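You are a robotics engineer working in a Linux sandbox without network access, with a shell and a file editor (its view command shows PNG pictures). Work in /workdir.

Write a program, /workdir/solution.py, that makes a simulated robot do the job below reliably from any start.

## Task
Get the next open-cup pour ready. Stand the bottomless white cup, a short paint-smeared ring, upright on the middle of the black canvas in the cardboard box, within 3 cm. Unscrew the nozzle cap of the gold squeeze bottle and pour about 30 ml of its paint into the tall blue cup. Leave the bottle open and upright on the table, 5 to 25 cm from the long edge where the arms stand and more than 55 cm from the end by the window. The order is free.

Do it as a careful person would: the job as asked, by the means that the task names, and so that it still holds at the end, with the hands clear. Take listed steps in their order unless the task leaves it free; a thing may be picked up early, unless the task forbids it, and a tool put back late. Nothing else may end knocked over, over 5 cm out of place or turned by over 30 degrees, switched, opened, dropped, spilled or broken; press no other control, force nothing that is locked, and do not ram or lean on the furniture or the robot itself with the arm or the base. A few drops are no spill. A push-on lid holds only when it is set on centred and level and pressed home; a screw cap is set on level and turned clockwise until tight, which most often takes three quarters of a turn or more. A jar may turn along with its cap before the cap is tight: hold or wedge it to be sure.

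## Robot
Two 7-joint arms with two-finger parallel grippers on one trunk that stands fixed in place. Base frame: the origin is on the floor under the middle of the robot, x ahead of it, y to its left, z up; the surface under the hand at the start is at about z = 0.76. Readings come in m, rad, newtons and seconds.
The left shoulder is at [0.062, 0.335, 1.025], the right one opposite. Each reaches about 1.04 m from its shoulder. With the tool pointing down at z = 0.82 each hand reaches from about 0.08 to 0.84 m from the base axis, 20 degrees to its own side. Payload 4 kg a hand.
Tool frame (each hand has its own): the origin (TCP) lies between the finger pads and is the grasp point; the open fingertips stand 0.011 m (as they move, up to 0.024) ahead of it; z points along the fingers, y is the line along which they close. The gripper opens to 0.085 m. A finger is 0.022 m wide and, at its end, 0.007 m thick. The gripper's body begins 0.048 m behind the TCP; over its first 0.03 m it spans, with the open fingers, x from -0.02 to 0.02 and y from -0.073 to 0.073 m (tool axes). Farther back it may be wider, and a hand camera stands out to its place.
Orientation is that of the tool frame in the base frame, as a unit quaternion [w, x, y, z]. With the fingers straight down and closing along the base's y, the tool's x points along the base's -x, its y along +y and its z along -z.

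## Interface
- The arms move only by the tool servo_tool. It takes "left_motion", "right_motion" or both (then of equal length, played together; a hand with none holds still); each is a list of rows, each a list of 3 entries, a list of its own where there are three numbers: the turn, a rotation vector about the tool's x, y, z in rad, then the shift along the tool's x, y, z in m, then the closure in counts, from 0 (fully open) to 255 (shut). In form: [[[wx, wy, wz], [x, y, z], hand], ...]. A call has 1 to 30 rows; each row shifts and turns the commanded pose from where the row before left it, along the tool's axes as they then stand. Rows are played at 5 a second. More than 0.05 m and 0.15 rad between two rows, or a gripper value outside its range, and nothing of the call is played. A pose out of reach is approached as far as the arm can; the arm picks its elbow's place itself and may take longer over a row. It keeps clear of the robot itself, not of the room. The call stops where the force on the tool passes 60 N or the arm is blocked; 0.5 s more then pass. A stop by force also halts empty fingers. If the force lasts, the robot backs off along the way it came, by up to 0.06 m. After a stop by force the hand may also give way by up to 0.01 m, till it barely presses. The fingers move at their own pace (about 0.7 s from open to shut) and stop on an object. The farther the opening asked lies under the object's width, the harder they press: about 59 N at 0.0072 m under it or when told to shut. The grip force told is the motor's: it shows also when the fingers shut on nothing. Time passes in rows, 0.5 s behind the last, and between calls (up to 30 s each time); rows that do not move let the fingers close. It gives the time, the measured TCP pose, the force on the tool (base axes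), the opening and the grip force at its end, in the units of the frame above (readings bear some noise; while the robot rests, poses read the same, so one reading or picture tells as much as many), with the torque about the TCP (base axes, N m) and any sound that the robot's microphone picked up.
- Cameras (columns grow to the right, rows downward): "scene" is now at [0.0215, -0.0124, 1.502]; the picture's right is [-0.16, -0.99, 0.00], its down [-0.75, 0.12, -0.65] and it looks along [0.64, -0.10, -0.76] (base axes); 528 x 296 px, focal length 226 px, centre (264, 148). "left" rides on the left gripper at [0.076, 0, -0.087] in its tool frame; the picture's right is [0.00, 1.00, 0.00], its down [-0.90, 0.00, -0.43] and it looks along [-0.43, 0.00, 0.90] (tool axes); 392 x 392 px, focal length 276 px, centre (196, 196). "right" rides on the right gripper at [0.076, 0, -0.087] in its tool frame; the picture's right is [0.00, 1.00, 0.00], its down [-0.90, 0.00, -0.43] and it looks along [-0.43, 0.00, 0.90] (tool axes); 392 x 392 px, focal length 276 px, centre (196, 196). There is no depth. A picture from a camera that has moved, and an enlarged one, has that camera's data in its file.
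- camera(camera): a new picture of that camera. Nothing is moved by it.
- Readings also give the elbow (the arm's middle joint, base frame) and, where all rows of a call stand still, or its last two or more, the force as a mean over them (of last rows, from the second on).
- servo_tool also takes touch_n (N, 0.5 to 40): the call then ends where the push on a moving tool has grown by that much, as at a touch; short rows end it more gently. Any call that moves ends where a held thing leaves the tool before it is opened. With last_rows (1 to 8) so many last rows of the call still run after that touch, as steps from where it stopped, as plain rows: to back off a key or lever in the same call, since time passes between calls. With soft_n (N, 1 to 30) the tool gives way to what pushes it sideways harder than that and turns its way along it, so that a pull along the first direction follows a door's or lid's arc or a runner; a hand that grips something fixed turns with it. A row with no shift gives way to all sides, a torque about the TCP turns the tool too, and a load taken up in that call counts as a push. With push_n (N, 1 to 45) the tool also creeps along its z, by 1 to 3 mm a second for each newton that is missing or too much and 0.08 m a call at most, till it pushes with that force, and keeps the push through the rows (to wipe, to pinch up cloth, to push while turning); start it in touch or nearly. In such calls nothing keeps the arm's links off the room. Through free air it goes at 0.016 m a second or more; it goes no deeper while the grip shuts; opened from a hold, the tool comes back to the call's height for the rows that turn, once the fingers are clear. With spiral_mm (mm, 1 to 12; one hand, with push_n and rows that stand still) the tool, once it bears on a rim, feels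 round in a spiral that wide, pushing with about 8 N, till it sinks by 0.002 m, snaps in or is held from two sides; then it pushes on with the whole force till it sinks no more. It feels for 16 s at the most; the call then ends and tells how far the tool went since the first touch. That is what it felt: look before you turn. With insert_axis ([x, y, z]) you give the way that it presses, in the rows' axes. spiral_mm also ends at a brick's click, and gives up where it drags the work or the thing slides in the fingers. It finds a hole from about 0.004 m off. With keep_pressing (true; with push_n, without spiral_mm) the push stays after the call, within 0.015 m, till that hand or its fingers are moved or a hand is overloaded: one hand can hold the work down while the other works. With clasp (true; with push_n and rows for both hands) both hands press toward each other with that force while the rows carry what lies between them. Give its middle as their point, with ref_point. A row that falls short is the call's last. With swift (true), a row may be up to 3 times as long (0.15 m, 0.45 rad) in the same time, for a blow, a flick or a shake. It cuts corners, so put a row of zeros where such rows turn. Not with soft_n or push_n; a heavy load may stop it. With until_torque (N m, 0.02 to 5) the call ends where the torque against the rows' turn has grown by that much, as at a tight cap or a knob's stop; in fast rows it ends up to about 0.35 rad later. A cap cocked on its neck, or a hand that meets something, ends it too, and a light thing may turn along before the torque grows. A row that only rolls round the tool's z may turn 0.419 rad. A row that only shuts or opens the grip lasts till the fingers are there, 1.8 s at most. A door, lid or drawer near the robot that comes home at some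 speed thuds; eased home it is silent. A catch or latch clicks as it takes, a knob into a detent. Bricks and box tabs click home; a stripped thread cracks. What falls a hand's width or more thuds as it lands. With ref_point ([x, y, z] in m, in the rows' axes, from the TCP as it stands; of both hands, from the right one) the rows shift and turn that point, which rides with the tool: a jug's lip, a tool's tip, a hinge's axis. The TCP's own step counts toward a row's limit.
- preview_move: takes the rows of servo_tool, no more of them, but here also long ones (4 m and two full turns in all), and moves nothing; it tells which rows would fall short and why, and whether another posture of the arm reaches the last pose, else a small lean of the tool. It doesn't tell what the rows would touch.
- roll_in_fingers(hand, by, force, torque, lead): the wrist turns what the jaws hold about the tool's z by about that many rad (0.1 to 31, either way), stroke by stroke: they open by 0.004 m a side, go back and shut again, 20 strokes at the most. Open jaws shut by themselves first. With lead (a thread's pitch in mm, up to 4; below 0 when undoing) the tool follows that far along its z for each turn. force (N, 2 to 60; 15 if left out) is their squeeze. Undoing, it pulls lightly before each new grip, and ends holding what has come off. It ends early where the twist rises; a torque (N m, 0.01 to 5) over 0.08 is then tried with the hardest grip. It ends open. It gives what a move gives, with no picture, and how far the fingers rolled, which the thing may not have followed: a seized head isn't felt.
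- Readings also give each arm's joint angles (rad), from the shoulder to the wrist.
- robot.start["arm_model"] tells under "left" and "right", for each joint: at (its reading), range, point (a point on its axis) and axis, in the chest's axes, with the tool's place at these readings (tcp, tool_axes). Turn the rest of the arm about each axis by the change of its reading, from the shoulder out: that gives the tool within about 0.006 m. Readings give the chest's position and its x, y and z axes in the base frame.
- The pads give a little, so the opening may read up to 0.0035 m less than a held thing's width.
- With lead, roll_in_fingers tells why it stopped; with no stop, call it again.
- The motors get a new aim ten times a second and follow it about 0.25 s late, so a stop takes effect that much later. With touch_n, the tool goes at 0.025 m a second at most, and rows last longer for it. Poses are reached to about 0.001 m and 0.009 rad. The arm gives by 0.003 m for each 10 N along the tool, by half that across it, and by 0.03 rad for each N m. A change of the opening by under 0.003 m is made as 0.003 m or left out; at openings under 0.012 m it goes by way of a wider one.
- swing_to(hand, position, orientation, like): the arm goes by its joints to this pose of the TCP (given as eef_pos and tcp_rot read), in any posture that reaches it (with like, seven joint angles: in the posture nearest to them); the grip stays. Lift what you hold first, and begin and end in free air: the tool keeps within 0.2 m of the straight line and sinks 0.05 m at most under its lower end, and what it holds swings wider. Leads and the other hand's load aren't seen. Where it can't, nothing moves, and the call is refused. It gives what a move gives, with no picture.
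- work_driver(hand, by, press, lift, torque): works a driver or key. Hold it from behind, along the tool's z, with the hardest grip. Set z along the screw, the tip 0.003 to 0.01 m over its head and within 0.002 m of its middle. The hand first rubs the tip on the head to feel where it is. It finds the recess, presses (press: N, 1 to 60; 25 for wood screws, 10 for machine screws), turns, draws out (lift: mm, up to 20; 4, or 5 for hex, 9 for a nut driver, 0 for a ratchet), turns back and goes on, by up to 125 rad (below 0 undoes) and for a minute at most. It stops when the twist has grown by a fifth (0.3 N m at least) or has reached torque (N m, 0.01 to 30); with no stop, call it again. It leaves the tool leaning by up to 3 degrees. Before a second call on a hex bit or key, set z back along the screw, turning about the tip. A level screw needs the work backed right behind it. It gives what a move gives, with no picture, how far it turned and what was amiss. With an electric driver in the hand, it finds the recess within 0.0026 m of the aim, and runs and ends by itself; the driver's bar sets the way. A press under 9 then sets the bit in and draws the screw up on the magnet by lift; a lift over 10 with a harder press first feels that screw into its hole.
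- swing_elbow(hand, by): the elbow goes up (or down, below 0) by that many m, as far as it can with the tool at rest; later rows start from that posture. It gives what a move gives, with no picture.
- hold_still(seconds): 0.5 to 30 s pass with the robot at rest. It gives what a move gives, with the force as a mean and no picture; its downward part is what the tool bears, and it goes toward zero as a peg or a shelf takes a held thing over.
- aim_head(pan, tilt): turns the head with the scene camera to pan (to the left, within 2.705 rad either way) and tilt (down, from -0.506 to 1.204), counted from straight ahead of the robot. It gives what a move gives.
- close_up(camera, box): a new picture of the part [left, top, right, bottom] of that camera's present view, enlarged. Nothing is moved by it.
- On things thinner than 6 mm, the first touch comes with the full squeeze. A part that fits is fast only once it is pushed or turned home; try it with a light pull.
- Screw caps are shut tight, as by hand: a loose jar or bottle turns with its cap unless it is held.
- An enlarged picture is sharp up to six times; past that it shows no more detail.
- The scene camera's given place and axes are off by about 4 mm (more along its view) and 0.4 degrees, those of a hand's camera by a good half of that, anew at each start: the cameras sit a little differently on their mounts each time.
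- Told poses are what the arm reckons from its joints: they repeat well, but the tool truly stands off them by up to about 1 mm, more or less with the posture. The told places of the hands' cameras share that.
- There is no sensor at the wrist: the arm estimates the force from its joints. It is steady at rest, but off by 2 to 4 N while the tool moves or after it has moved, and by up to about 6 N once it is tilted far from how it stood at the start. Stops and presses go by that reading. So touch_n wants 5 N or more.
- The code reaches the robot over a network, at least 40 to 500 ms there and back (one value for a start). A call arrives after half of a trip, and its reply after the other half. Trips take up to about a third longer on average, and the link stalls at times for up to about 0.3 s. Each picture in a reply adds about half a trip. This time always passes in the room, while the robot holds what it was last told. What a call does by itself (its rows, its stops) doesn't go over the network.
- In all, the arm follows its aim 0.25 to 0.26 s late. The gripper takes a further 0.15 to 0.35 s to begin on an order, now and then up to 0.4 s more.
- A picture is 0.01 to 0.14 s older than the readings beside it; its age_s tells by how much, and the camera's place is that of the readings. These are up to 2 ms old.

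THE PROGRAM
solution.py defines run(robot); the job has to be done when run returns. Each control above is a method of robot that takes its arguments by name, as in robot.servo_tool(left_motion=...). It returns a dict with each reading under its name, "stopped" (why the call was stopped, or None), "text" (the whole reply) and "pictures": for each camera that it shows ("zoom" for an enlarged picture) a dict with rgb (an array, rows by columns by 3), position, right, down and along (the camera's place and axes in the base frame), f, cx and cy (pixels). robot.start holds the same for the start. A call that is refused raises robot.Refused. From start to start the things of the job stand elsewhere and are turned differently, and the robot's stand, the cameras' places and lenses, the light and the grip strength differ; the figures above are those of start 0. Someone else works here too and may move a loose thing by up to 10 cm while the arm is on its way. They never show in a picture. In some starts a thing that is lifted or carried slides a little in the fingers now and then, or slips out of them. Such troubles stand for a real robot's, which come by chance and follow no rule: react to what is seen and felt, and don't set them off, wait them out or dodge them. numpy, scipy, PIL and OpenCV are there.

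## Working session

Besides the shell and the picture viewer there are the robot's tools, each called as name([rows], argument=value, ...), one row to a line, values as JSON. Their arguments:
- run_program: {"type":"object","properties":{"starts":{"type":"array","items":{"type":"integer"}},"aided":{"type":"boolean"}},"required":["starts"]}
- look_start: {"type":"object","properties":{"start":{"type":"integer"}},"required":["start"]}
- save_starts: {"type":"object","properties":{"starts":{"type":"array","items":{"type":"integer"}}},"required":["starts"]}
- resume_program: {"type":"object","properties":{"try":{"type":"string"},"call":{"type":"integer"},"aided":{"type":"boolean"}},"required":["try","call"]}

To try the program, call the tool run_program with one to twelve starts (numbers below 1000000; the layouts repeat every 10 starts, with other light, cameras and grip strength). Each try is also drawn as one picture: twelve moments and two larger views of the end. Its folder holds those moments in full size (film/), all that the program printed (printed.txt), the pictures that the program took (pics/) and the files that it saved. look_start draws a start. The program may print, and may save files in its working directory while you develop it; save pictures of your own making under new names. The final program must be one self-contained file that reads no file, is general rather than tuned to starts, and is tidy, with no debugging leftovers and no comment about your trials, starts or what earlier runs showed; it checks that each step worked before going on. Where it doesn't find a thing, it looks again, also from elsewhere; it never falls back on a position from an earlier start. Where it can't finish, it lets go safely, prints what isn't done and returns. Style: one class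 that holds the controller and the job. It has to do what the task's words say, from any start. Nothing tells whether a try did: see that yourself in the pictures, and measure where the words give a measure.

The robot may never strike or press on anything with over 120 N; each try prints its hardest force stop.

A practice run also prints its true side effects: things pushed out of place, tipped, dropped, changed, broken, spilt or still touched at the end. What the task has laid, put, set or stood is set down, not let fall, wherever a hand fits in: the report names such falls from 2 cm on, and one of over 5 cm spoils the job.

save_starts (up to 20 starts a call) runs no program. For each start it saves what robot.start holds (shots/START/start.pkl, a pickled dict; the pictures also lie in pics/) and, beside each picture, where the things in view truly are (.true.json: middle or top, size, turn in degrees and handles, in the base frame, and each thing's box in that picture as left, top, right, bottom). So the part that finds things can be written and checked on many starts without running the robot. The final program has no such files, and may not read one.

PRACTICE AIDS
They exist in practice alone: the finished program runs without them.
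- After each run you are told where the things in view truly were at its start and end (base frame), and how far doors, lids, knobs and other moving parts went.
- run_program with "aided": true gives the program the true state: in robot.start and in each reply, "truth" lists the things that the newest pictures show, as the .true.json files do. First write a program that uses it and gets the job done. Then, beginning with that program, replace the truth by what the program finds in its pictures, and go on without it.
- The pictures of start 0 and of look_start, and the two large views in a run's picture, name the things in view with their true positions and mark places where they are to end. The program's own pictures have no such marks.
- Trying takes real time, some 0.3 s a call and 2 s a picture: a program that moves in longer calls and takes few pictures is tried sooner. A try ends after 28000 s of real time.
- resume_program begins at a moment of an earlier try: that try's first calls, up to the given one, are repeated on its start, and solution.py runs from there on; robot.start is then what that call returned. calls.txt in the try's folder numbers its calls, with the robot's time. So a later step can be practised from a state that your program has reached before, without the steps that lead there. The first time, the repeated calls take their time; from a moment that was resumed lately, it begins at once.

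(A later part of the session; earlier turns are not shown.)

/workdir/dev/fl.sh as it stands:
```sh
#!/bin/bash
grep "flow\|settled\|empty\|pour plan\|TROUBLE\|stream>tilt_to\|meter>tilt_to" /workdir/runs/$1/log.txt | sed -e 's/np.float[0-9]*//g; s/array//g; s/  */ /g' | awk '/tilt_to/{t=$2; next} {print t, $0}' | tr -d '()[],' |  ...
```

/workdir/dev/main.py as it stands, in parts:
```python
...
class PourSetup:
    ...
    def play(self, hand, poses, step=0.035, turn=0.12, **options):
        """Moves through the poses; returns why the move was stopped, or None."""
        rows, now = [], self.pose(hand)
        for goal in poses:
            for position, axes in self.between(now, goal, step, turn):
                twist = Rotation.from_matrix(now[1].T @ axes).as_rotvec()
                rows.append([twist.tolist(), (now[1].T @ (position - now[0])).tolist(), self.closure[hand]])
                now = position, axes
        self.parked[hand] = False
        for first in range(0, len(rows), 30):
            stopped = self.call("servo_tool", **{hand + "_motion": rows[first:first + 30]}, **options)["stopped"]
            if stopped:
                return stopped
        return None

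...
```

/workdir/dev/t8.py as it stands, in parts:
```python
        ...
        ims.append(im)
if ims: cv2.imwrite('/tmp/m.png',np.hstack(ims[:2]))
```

run_program(starts=[51,54,55,56,57,59], aided=true)

```text
start 51: the program ran to its end; ended at 232 s after 155 calls; force stops 0; side effects: rinse cup tipped; spilled 19 ml or g; rinse cup was pushed out of place; rinse cup is still touched; something was spilt; picture: runs/015_start51/film.png
truly, at the start (base frame, m): bottomless plastic cup middle [0.442, 0.029, 0.779], turned 128.0 degrees; wet black canvas middle [0.918, -0.053, 0.827], turned -48.0 degrees; gold paint bottle middle [0.447, -0.452, 0.839], turned 21.0 degrees; blue rinsing cup middle [0.371, -0.135, 0.815], turned 165.0 degrees; table front edge top [0.405, -0.25, 0.76], turned -90.0 degrees; gold paint bottle nozzle cap middle [0.447, -0.452, 0.928], turned 21.0 degrees; black paint bottle nozzle cap middle [0.7, -0.609, 0.978], turned -105.0 degrees; black paint bottle middle [0.7, -0.609, 0.864], turned -105.0 degrees; cardboard splash box middle [0.897, -0.025, 0.871], turned -90.0 degrees
truly, at the end (base frame, m): bottomless plastic cup middle [0.437, -0.047, 0.779], turned 120.0 degrees; wet black canvas middle [0.918, -0.053, 0.827], turned -48.0 degrees; gold paint bottle middle [0.445, -0.241, 0.839], turned 45.0 degrees; blue rinsing cup middle [0.372, -0.137, 0.915], turned 16.0 degrees; table front edge top [0.405, -0.25, 0.76], turned -90.0 degrees; gold paint bottle nozzle cap middle [0.331, 0.112, 0.783], turned -32.0 degrees; black paint bottle nozzle cap middle [0.7, -0.609, 0.978], turned -105.0 degrees; black paint bottle middle [0.7, -0.609, 0.864], turned -105.0 degrees
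The blue cup holds about 28 ml.
The job is done.

start 54: the program ran to its end; ended at 216 s after 154 calls; force stops 0; side effects: rinse cup tipped; spilled 21 ml or g; rinse cup was pushed out of place; rinse cup is still touched; something was spilt; picture: runs/015_start54/film.png
truly, at the start (base frame, m): bottomless plastic cup middle [0.554, 0.163, 0.779], turned -152.0 degrees; wet black canvas middle [0.967, -0.003, 0.827], turned -48.0 degrees; gold paint bottle middle [0.404, -0.318, 0.839], turned -131.0 degrees; blue rinsing cup middle [0.38, -0.013, 0.815], turned -179.0 degrees; table front edge top [0.455, -0.2, 0.76], turned -90.0 degrees; gold paint bottle nozzle cap middle [0.404, -0.318, 0.928], turned -131.0 degrees; black paint bottle nozzle cap middle [0.75, -0.448, 0.978], turned -105.0 degrees; black paint bottle middle [0.75, -0.448, 0.864], turned -105.0 degrees
truly, at the end (base frame, m): bottomless plastic cup middle [0.554, 0.163, 0.779], turned -152.0 degrees; wet black canvas middle [0.967, -0.003, 0.827], turned -48.0 degrees; gold paint bottle middle [0.508, -0.059, 0.839], turned -138.0 degrees; blue rinsing cup middle [0.38, -0.021, 0.915], turned 0.0 degrees; table front edge top [0.455, -0.2, 0.76], turned -90.0 degrees; gold paint bottle nozzle cap middle [0.385, 0.032, 0.783], turned 171.0 degrees; black paint bottle nozzle cap middle [0.75, -0.448, 0.978], turned -105.0 degrees; black paint bottle middle [0.75, -0.448, 0.864], turned -105.0 degrees
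truly, parts that move: paint spinner turns from 0 (shut) to 360 (open) degrees: -0 at the start, -0 to -0 on the way, -0 at the end
The blue cup holds about 33 ml.
The job is done.

start 55: the program ran to its end; ended at 250 s after 160 calls; force stops 0; side effects: rinse cup tipped; rinse cup broken; spilled 21 ml or g; rinse cup was pushed out of place; rinse cup is still touched; something was spilt; picture: runs/015_start55/film.png
truly, at the start (base frame, m): bottomless plastic cup middle [0.288, 0.269, 0.779], turned -170.0 degrees; wet black canvas middle [0.867, -0.053, 0.827], turned -48.0 degrees; gold paint bottle middle [0.413, -0.493, 0.839], turned 146.0 degrees; blue rinsing cup middle [0.359, -0.11, 0.815], turned -48.0 degrees; table front edge top [0.355, -0.25, 0.76], turned -90.0 degrees; gold paint bottle nozzle cap middle [0.413, -0.493, 0.928], turned 146.0 degrees; black paint bottle nozzle cap middle [0.692, -0.55, 0.978], turned -105.0 degrees; cardboard splash box middle [0.847, -0.025, 0.871], turned -90.0 degrees; paint spinner middle [0.85, -0.05, 0.795], turned to -0.0 degrees (shut 0.0, open 360.0)
truly, at the end (base frame, m): bottomless plastic cup middle [0.286, 0.267, 0.779], turned -172.0 degrees; wet black canvas middle [0.867, -0.053, 0.827], turned -48.0 degrees; gold paint bottle middle [0.371, -0.213, 0.839], turned 165.0 degrees; blue rinsing cup middle [0.36, -0.115, 0.916], turned -128.0 degrees; table front edge top [0.355, -0.25, 0.76], turned -90.0 degrees; gold paint bottle nozzle cap middle [0.343, -0.057, 0.783], turned 94.0 degrees; black paint bottle nozzle cap middle [0.692, -0.55, 0.978], turned -105.0 degrees; black paint bottle middle [0.692, -0.55, 0.864], turned -105.0 degrees
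truly, parts that move: paint spinner turns from 0 (shut) to 360 (open) degrees: -0 at the start, -0 to -0 on the way, -0 at the end
The blue cup holds about 34 ml.
The job is done.

start 56: the program ran to its end; ended at 233 s after 140 calls; force stops 0; side effects: rinse cup tipped; spilled 23 ml or g; rinse cup was pushed out of place; rinse cup is still touched; something was spilt; picture: runs/015_start56/film.png
truly, at the start (base frame, m): bottomless plastic cup middle [0.449, 0.114, 0.779], turned -105.0 degrees; wet black canvas middle [0.868, 0.047, 0.827], turned -48.0 degrees; gold paint bottle middle [0.341, -0.166, 0.839], turned 20.0 degrees; blue rinsing cup middle [0.261, 0.194, 0.815], turned 112.0 degrees; table front edge top [0.355, -0.15, 0.76], turned -90.0 degrees; gold paint bottle nozzle cap middle [0.341, -0.166, 0.928], turned 20.0 degrees; black paint bottle nozzle cap middle [0.65, -0.494, 0.978], turned -105.0 degrees
truly, at the end (base frame, m): bottomless plastic cup middle [0.449, 0.114, 0.779], turned -105.0 degrees; wet black canvas middle [0.868, 0.047, 0.827], turned -48.0 degrees; gold paint bottle middle [0.349, 0.094, 0.839], turned 29.0 degrees; blue rinsing cup middle [0.261, 0.192, 0.915], turned 70.0 degrees; table front edge top [0.355, -0.15, 0.76], turned -90.0 degrees; gold paint bottle nozzle cap middle [0.369, 0.32, 0.783], turned -31.0 degrees; black paint bottle nozzle cap middle [0.65, -0.494, 0.978], turned -105.0 degrees; black paint bottle middle [0.65, -0.494, 0.864], turned -105.0 degrees; white mixing cup middle [0.6, -0.61, 0.808], turned -90.0 degrees
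The blue cup holds about 36 ml.
The job is done.

start 57: the program ran to its end; ended at 245 s after 134 calls; force stops 0; side effects: rinse cup tipped; spilled 21 ml or g; rinse cup was pushed out of place; rinse cup is still touched; something was spilt; picture: runs/015_start57/film.png
truly, at the start (base frame, m): bottomless plastic cup middle [0.311, 0.228, 0.779], turned 114.0 degrees; wet black canvas middle [0.918, 0.047, 0.827], turned -48.0 degrees; gold paint bottle middle [0.503, 0.001, 0.839], turned 133.0 degrees; blue rinsing cup middle [0.33, 0.336, 0.815], turned 85.0 degrees; table front edge top [0.405, -0.15, 0.76], turned -90.0 degrees; gold paint bottle nozzle cap middle [0.503, 0.001, 0.928], turned 133.0 degrees; black paint bottle nozzle cap middle [0.7, -0.36, 0.978], turned -105.0 degrees
truly, at the end (base frame, m): bottomless plastic cup middle [0.311, 0.228, 0.779], turned 114.0 degrees; wet black canvas middle [0.918, 0.047, 0.827], turned -48.0 degrees; gold paint bottle middle [0.456, 0.286, 0.839], turned 165.0 degrees; blue rinsing cup middle [0.332, 0.333, 0.912], turned 163.0 degrees; table front edge top [0.405, -0.15, 0.76], turned -90.0 degrees; gold paint bottle nozzle cap middle [0.336, 0.039, 0.783], turned 132.0 degrees; black paint bottle nozzle cap middle [0.7, -0.36, 0.978], turned -105.0 degrees; black paint bottle middle [0.7, -0.36, 0.864], turned -105.0 degrees; white mixing cup middle [0.65, -0.61, 0.808], turned -90.0 degrees
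truly, parts that move: paint spinner turns from 0 (shut) to 360 (open) degrees: -0 at the start, -0 to -0 on the way, -0 at the end
The blue cup holds about 32 ml.
The job is done.

start 59: the program ran to its end; ended at 270 s after 144 calls; force stops 0; side effects: rinse cup tipped; spilled 20 ml or g; rinse cup was pushed out of place; rinse cup is still touched; something was spilt; picture: runs/015_start59/film.png
truly, at the start (base frame, m): bottomless plastic cup middle [0.463, 0.165, 0.779], turned 156.0 degrees; wet black canvas middle [0.868, 0.047, 0.827], turned -48.0 degrees; gold paint bottle middle [0.33, -0.369, 0.839], turned 70.0 degrees; blue rinsing cup middle [0.456, -0.128, 0.815], turned -1.0 degrees; table front edge top [0.355, -0.15, 0.76], turned -90.0 degrees; gold paint bottle nozzle cap middle [0.33, -0.369, 0.928], turned 70.0 degrees; black paint bottle nozzle cap middle [0.562, -0.45, 0.978], turned -105.0 degrees; black paint bottle middle [0.562, -0.45, 0.864], turned -105.0 degrees
truly, at the end (base frame, m): bottomless plastic cup middle [0.463, 0.165, 0.779], turned 156.0 degrees; wet black canvas middle [0.868, 0.047, 0.827], turned -48.0 degrees; gold paint bottle middle [0.347, -0.204, 0.839], turned 77.0 degrees; blue rinsing cup middle [0.457, -0.13, 0.915], turned -137.0 degrees; table front edge top [0.355, -0.15, 0.76], turned -90.0 degrees; gold paint bottle nozzle cap middle [0.286, -0.12, 0.783], turned -8.0 degrees; black paint bottle nozzle cap middle [0.562, -0.45, 0.978], turned -105.0 degrees; black paint bottle middle [0.562, -0.45, 0.864], turned -105.0 degrees; white mixing cup middle [0.6, -0.61, 0.808], turned -90.0 degrees; turquoise paint bottle nozzle cap middle [0.802, -0.51, 0.928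], turned -102.0 degrees; paint spinner middle [0.85, 0.05, 0.795], turned to -0.0 degrees (shut 0.0, open 360.0)
truly, parts that move: paint spinner turns from 0 (shut) to 360 (open) degrees: -0 at the start, -0 to -0 on the way, -0 at the end
The blue cup holds about 32 ml.
The job is done.
```

```bash
cd /workdir/dev; for s in 51 54 55 56 57 59; do echo == $s; ./fl.sh 015_start$s | awk '$2!="flow" || $4>0' | cut -c1-100; grep "dump" ../runs/015_start$s/log.txt | tail -5 | sed -e 's/q \[[^]]*\]//; s/servo_tool//; s/  */ /g' | cut -c1-150 | grep "grip\|hold"; done
```

```text
== 51
  pour plan 100 1 100
  empty 0.6249657652990354 0.25938112  0.1  -0.81 44.39 0.91 760.55 29.53 -0.03 1.0
156.4  flow 95.0 2.5 1.4  0.12 -0.82 44.39 0.75 760.67 29.5  -0.05 0.98
157.3  flow 95.8 7.3 4.08  0.11 -0.74 44.4 0.75 760.83 29.42 -0.1  0.95
158.2  flow 93.9 11.1 4.78  0.1  -0.73 44.4 0.76 758.55 30.71 0.99 0.85
159.1  flow 91.3 14.8 4.17  0.08 -0.73 44.39 0.76 762.61 30.15 1.09 0.74
160.1  flow 89.4 15.1 2.08  0.11 -0.73 44.41 0.75 765.42 29.76 0.99 0.72
161.0  flow 89.5 16.8 1.03  0.1  -0.74 44.41 0.75 767.75 29.41 0.92 0.73
161.9  flow 90.7 17.9 1.55  0.09 -0.73 44.41 0.75 767.96 29.47 1.03 0.8
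162.8  flow 91.3 17.9 0.62  0.1  -0.69 44.37 0.76 768.09 29.43 1.03 0.82
163.8  flow 92.5 18.1 0.08  0.08 -0.74 44.41 0.78 768.16 29.42 1.02 0.8
165.0  flow 93.7 16.6 0.0  0.11 -0.71 44.39 0.79 767.16 29.6  0.87 0.74
165.9  flow 94.9 18.2 0.0  0.12 -0.73 44.39 0.78 767.88 29.53 0.77 0.82
166.9  flow 96.1 20.2 1.93  0.09 -0.69 44.39 0.75 767.88 29.8  0.6  0.84
167.8  flow 96.1 22.7 2.41  0.11 -0.72 44.4 0.76 766.63 30.61 0.22 1.0
168.7  flow 95.2 28.0 4.34  0.09 -0.7  44.39 0.75 768.74 30.48 0.19 1.0
170.7  settled 28.5  0.09 -0.7  44.39 0.84 768.71 30.55 0.11 1.0
151 218.8 dump>grip left [0.3715, -0.135, 0.8154] el 1.1169 F [-0.7, -0.2, 2.2] op 0.0701 6.7 
154 231.9 dump hold_still {'seconds': 7}
== 54
  pour plan 90 -1 90
  empty 0.6254499477341989 0.19205037 -0.07 -0.37 44.45 0.79 761.59 29.5  -0.19 1.0
152.1  flow 95.0 5.1 2.84 -0.08 -0.36 44.44 0.78 761.42 29.52 -0.15 0.98
153.0  flow 94.4 8.0 4.42 -0.09 -0.39 44.45 0.78 759.48 30.59 -1.03 0.8
154.0  flow 92.1 11.4 3.3 -0.05 -0.36 44.44 0.8 766.63 29.59 -1.31 0.7
155.0  flow 91.0 16.2 4.13 -0.06 -0.38 44.46 0.8 768.28 29.5  -1.14 0.77
155.9  flow 89.1 17.4 3.21  0.  -0.39 44.45 0.79 768.95 29.4  -1.06 0.82
156.8  flow 88.1 18.9 1.5 -0.09 -0.37 44.46 0.79 769.54 29.38 -0.9  0.84
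157.8  flow 88.8 19.2 0.89 -0.08 -0.37 44.46 0.79 769.15 29.55 -0.85 0.82
158.7  flow 90.0 19.2 0.12 -0.11 -0.4  44.46 0.79 769.12 29.56 -0.83 0.82
159.6  flow 91.2 18.8 0.0 -0.07 -0.37 44.46 0.79 769.02 29.55 -0.86 0.84
160.5  flow 92.4 19.0 0.0 -0.08 -0.38 44.46 0.8 769.14 29.54 -0.84 0.82
161.3  flow 93.6 18.4 0.0 -0.11 -0.41 44.46 0.79 768.77 29.59 -0.78 0.82
162.2  flow 94.8 19.6 0.33 -0.09 -0.38 44.44 0.79 768.54 29.84 -0.87 0.89
163.1  flow 96.0 22.2 2.13 -0.07 -0.36 44.45 0.78 768.36 30.25 -0.43 0.95
164.0  flow 95.4 27.2 4.24 -0.09 -0.39 44.45 0.78 769.07 30.61 -0.33 1.0
165.9  settled 32.5 -0.08 -0.32 44.46 0.84 769.85 30.98 -0.27 1.0
150 203.3 dump>grip left [0.3797, -0.013, 0.8152] el 1.1088 F [-0.5, 0.5, -1.8] op 0.07 8.9 
153 216.4 dump hold_still {'seconds': 7}
== 55
  pour plan 110 1 110
  empty 0.6260580760405514 0.24145204 -0.33 -0.14 45.36 1.0 760.57 29.87 -0.06 1.0
167.3  flow 97.5 5.3 2.32 -0.31 -0.13 45.38 0.76 758.34 30.74 0.46 0.85
168.5  flow 97.4 10.1 4.56 -0.3  -0.13 45.37 0.79 760.42 31.  1.18 0.68
169.6  flow 95.0 18.3 5.66 -0.32 -0.11 45.37 0.79 767.4  30.11 1.24 0.84
170.8  flow 91.6 22.1 5.21 -0.28 -0.16 45.38 0.78 768.65 30.11 1.01 0.79
172.7  settled 22.0 -0.31 -0.15 45.37 0.91 766.94 30.75 0.41 0.93
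177.7  flow 91.6 21.8 0.0 -0.33 -0.16 45.39 0.78 766.66 30.83 0.42 0.93
179.0  flow 92.8 21.7 0.0 -0.33 -0.14 45.37 0.8 766.75 30.8  0.42 0.93
180.3  flow 94.0 22.0 0.09 -0.31 -0.14 45.37 0.78 766.83 30.79 0.4  0.93
181.5  flow 95.2 21.8 0.01 -0.35 -0.12 45.37 0.78 766.74 30.81 0.42 0.93
182.8  flow 96.4 21.6 0.0 -0.31 -0.17 45.39 0.79 766.57 30.83 0.39 0.91
183.9  flow 97.6 22.1 0.14 -0.31 -0.14 45.36 0.78 766.7  30.86 0.5  0.91
185.0  flow 98.8 22.7 0.54 -0.32 -0.15 45.36 0.78 766.67 30.95 0.39 0.88
186.1  flow 99.7 29.2 3.22 -0.31 -0.16 45.36 0.78 768.84 30.94 0.07 0.98
188.6  settled 34.0 -0.33 -0.12 45.37 0.91 768.86 31.56 -0.07 1.0
156 236.8 dump>grip left [0.3578, -0.1094, 0.8171] el 1.112 F [1.4, 4.2, 6.5] op 0.0684 15.3 
159 250.2 dump hold_still {'seconds': 7}
== 56
  pour plan 90 -1 90
  empty 0.6259385499813827 0.18598327  0.26 -0.92 44.33 0.95 761.55 29.46 -0.14 1.0
157.0  flow 95.0 6.8 2.75  0.17 -0.87 44.29 0.75 761.81 29.36 -0.11 0.88
158.2  flow 94.5 14.5 5.79  0.18 -0.85 44.3 0.74 760.52 30.54 -1.32 0.73
159.5  flow 90.9 15.9 3.61  0.15 -0.82 44.29 0.71 768.85 29.22 -1.14 0.75
160.8  flow 89.5 18.5 1.53  0.17 -0.85 44.29 0.76 768.85 29.55 -0.67 1.0
162.1  flow 90.1 22.0 2.36  0.11 -0.83 44.29 0.74 769.76 29.66 -0.34 0.95
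163.3  flow 89.4 22.1 1.45  0.15 -0.84 44.28 0.76 769.55 29.74 -0.33 1.0
164.6  flow 89.5 22.0 0.0  0.16 -0.84 44.3 0.79 769.56 29.73 -0.32 0.95
165.9  flow 90.7 22.0 0.0  0.13 -0.85 44.29 0.75 769.56 29.73 -0.32 0.98
167.2  flow 91.9 22.1 0.04  0.14 -0.83 44.29 0.74 769.75 29.68 -0.34 1.0
168.4  flow 93.1 22.1 0.06  0.12 -0.84 44.29 0.72 769.77 29.67 -0.35 0.98
169.7  flow 94.3 19.6 0.0  0.1  -0.81 44.28 0.75 768.11 29.98 -0.33 1.0
171.0  flow 95.5 19.7 0.0  0.13 -0.85 44.29 0.74 766.65 30.55 -0.19 0.98
172.3  flow 96.7 23.6 1.55  0.11 -0.83 44.28 0.72 768.07 30.52 -0.22 1.0
173.5  flow 96.4 28.8 3.62  0.11 -0.83 44.28 0.74 769.12 30.78 -0.4  0.91
175.8  settled 36.5  0.2  -0.85 44.32 0.8 771.24 30.92 -0.27 1.0
136 218.9 dump>grip left [0.2611, 0.1947, 0.8161] el 1.0891 F [-0.8, 0.0, 3.8] op 0.0699 8.4 
139 232.3 dump hold_still {'seconds': 7}
== 57
  pour plan 90 -1 90
  empty 0.625027100556243 0.14003985  0.09 -0.13 44.52 0.96 761.74 29.47 0.2  1.0
169.3  flow 92.5 0.6 0.23  0.06 -0.15 44.53 0.8 761.77 29.45 0.19 1.0
170.6  flow 93.7 7.3 2.96  0.08 -0.16 44.52 0.76 767.55 28.76 -0.05 0.67
171.8  flow 92.9 12.4 4.72  0.06 -0.22 44.51 0.79 772.1  28.35 -0.79 0.8
173.1  flow 90.4 21.1 5.51  0.07 -0.16 44.51 0.79 770.2  29.42 -0.52 0.96
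175.2  settled 24.0  0.1  -0.25 44.53 0.97 769.89 29.91 0.16 0.86
180.4  flow 90.4 24.3 0.0  0.09 -0.25 44.52 0.79 770.04 29.89 0.19 0.82
181.7  flow 91.6 24.0 0.0  0.13 -0.15 44.54 0.8 769.72 29.98 0.17 0.86
182.9  flow 92.8 24.2 0.0  0.08 -0.12 44.52 0.78 769.86 29.96 0.14 0.82
184.2  flow 93.9 23.2 0.0  0.08 -0.15 44.52 0.79 769.12 30.11 0.02 0.91
185.5  flow 95.1 25.0 0.33  0.06 -0.14 44.52 0.79 769.47 30.21 0.05 0.95
186.8  flow 95.8 28.4 2.01  0.07 -0.23 44.51 0.78 769.76 30.53 0.17 1.0
189.0  settled 32.5  0.08 -0.26 44.55 0.96 770.03 30.93 0.1  1.0
130 231.6 dump>grip left [0.3301, 0.3365, 0.8156] el 1.0929 F [-1.8, -1.4, 2.0] op 0.07 7.9 
133 245.1 dump hold_still {'seconds': 7}
== 59
  pour plan 90 1 90
  empty 0.6249055067460503 0.2688576 -0.2  -0.18 44.97 0.94 759.49 29.8  -0.29 1.0
181.1  flow 92.5 0.1 0.03 -0.21 -0.14 44.99 0.79 759.44 29.78 -0.31 0.98
182.6  flow 95.0 6.4 2.24 -0.26 -0.21 45.01 0.78 757.76 30.5  0.15 0.8
184.2  flow 95.0 12.8 4.11 -0.25 -0.21 45.01 0.78 765.89 29.98 1.  0.72
185.8  flow 93.1 26.4 6.25 -0.21 -0.13 44.99 0.79 770.07 29.65 0.63 0.86
188.1  settled 24.6 -0.23 -0.16 44.99 0.91 766.7  30.7  0.07 0.95
193.9  flow 93.1 24.5 0.0 -0.21 -0.15 45.0 0.8 766.61 30.72 0.08 0.93
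195.5  flow 94.2 24.4 0.0 -0.24 -0.19 45.01 0.78 766.46 30.76 0.06 0.93
197.0  flow 95.3 25.0 0.17 -0.25 -0.21 45.02 0.79 766.81 30.7  0.05 0.83
198.5  flow 96.1 28.5 1.39 -0.22 -0.2  45.01 0.79 768.38 30.55 -0.1  0.93
200.9  settled 32.4 -0.24 -0.17 44.99 0.93 767.89 31.24 -0.36 1.0
140 255.7 dump>grip left [0.4567, -0.1278, 0.8157] el 1.106 F [-1.4, 2.8, 0.2] op 0.0705 8.8 
143 269.5 dump hold_still {'seconds': 7}
```

```bash
cd /workdir/dev; python - <<'E'
import glob,cv2,numpy as np
ims=[]
for r in ['014_start42']+[f'015_start{s}' for s in (51,54,55,56,57)]:
    f=sorted(glob.glob(f'../runs/{r}/film/*.png'))[-1]; im=cv2.imread(f); print(f,im.shape)
    im=cv2.resize(im,(520,int(520*im.shape[0]/im.shape[1]))); cv2.putText(im,r,(3,14),0,0.5,(0,0,255),1); ims.append(im)
cv2.imwrite('/tmp/m.png',np.vstack([np.hstack(ims[:3]),np.hstack(ims[3:])]))
E
```

```text
../runs/014_start42/film/11_216s.png (400, 640, 3)
../runs/015_start51/film/11_232s.png (400, 640, 3)
../runs/015_start54/film/11_216s.png (400, 640, 3)
../runs/015_start55/film/11_250s.png (400, 640, 3)
../runs/015_start56/film/11_233s.png (400, 640, 3)
../runs/015_start57/film/11_245s.png (400, 640, 3)
```

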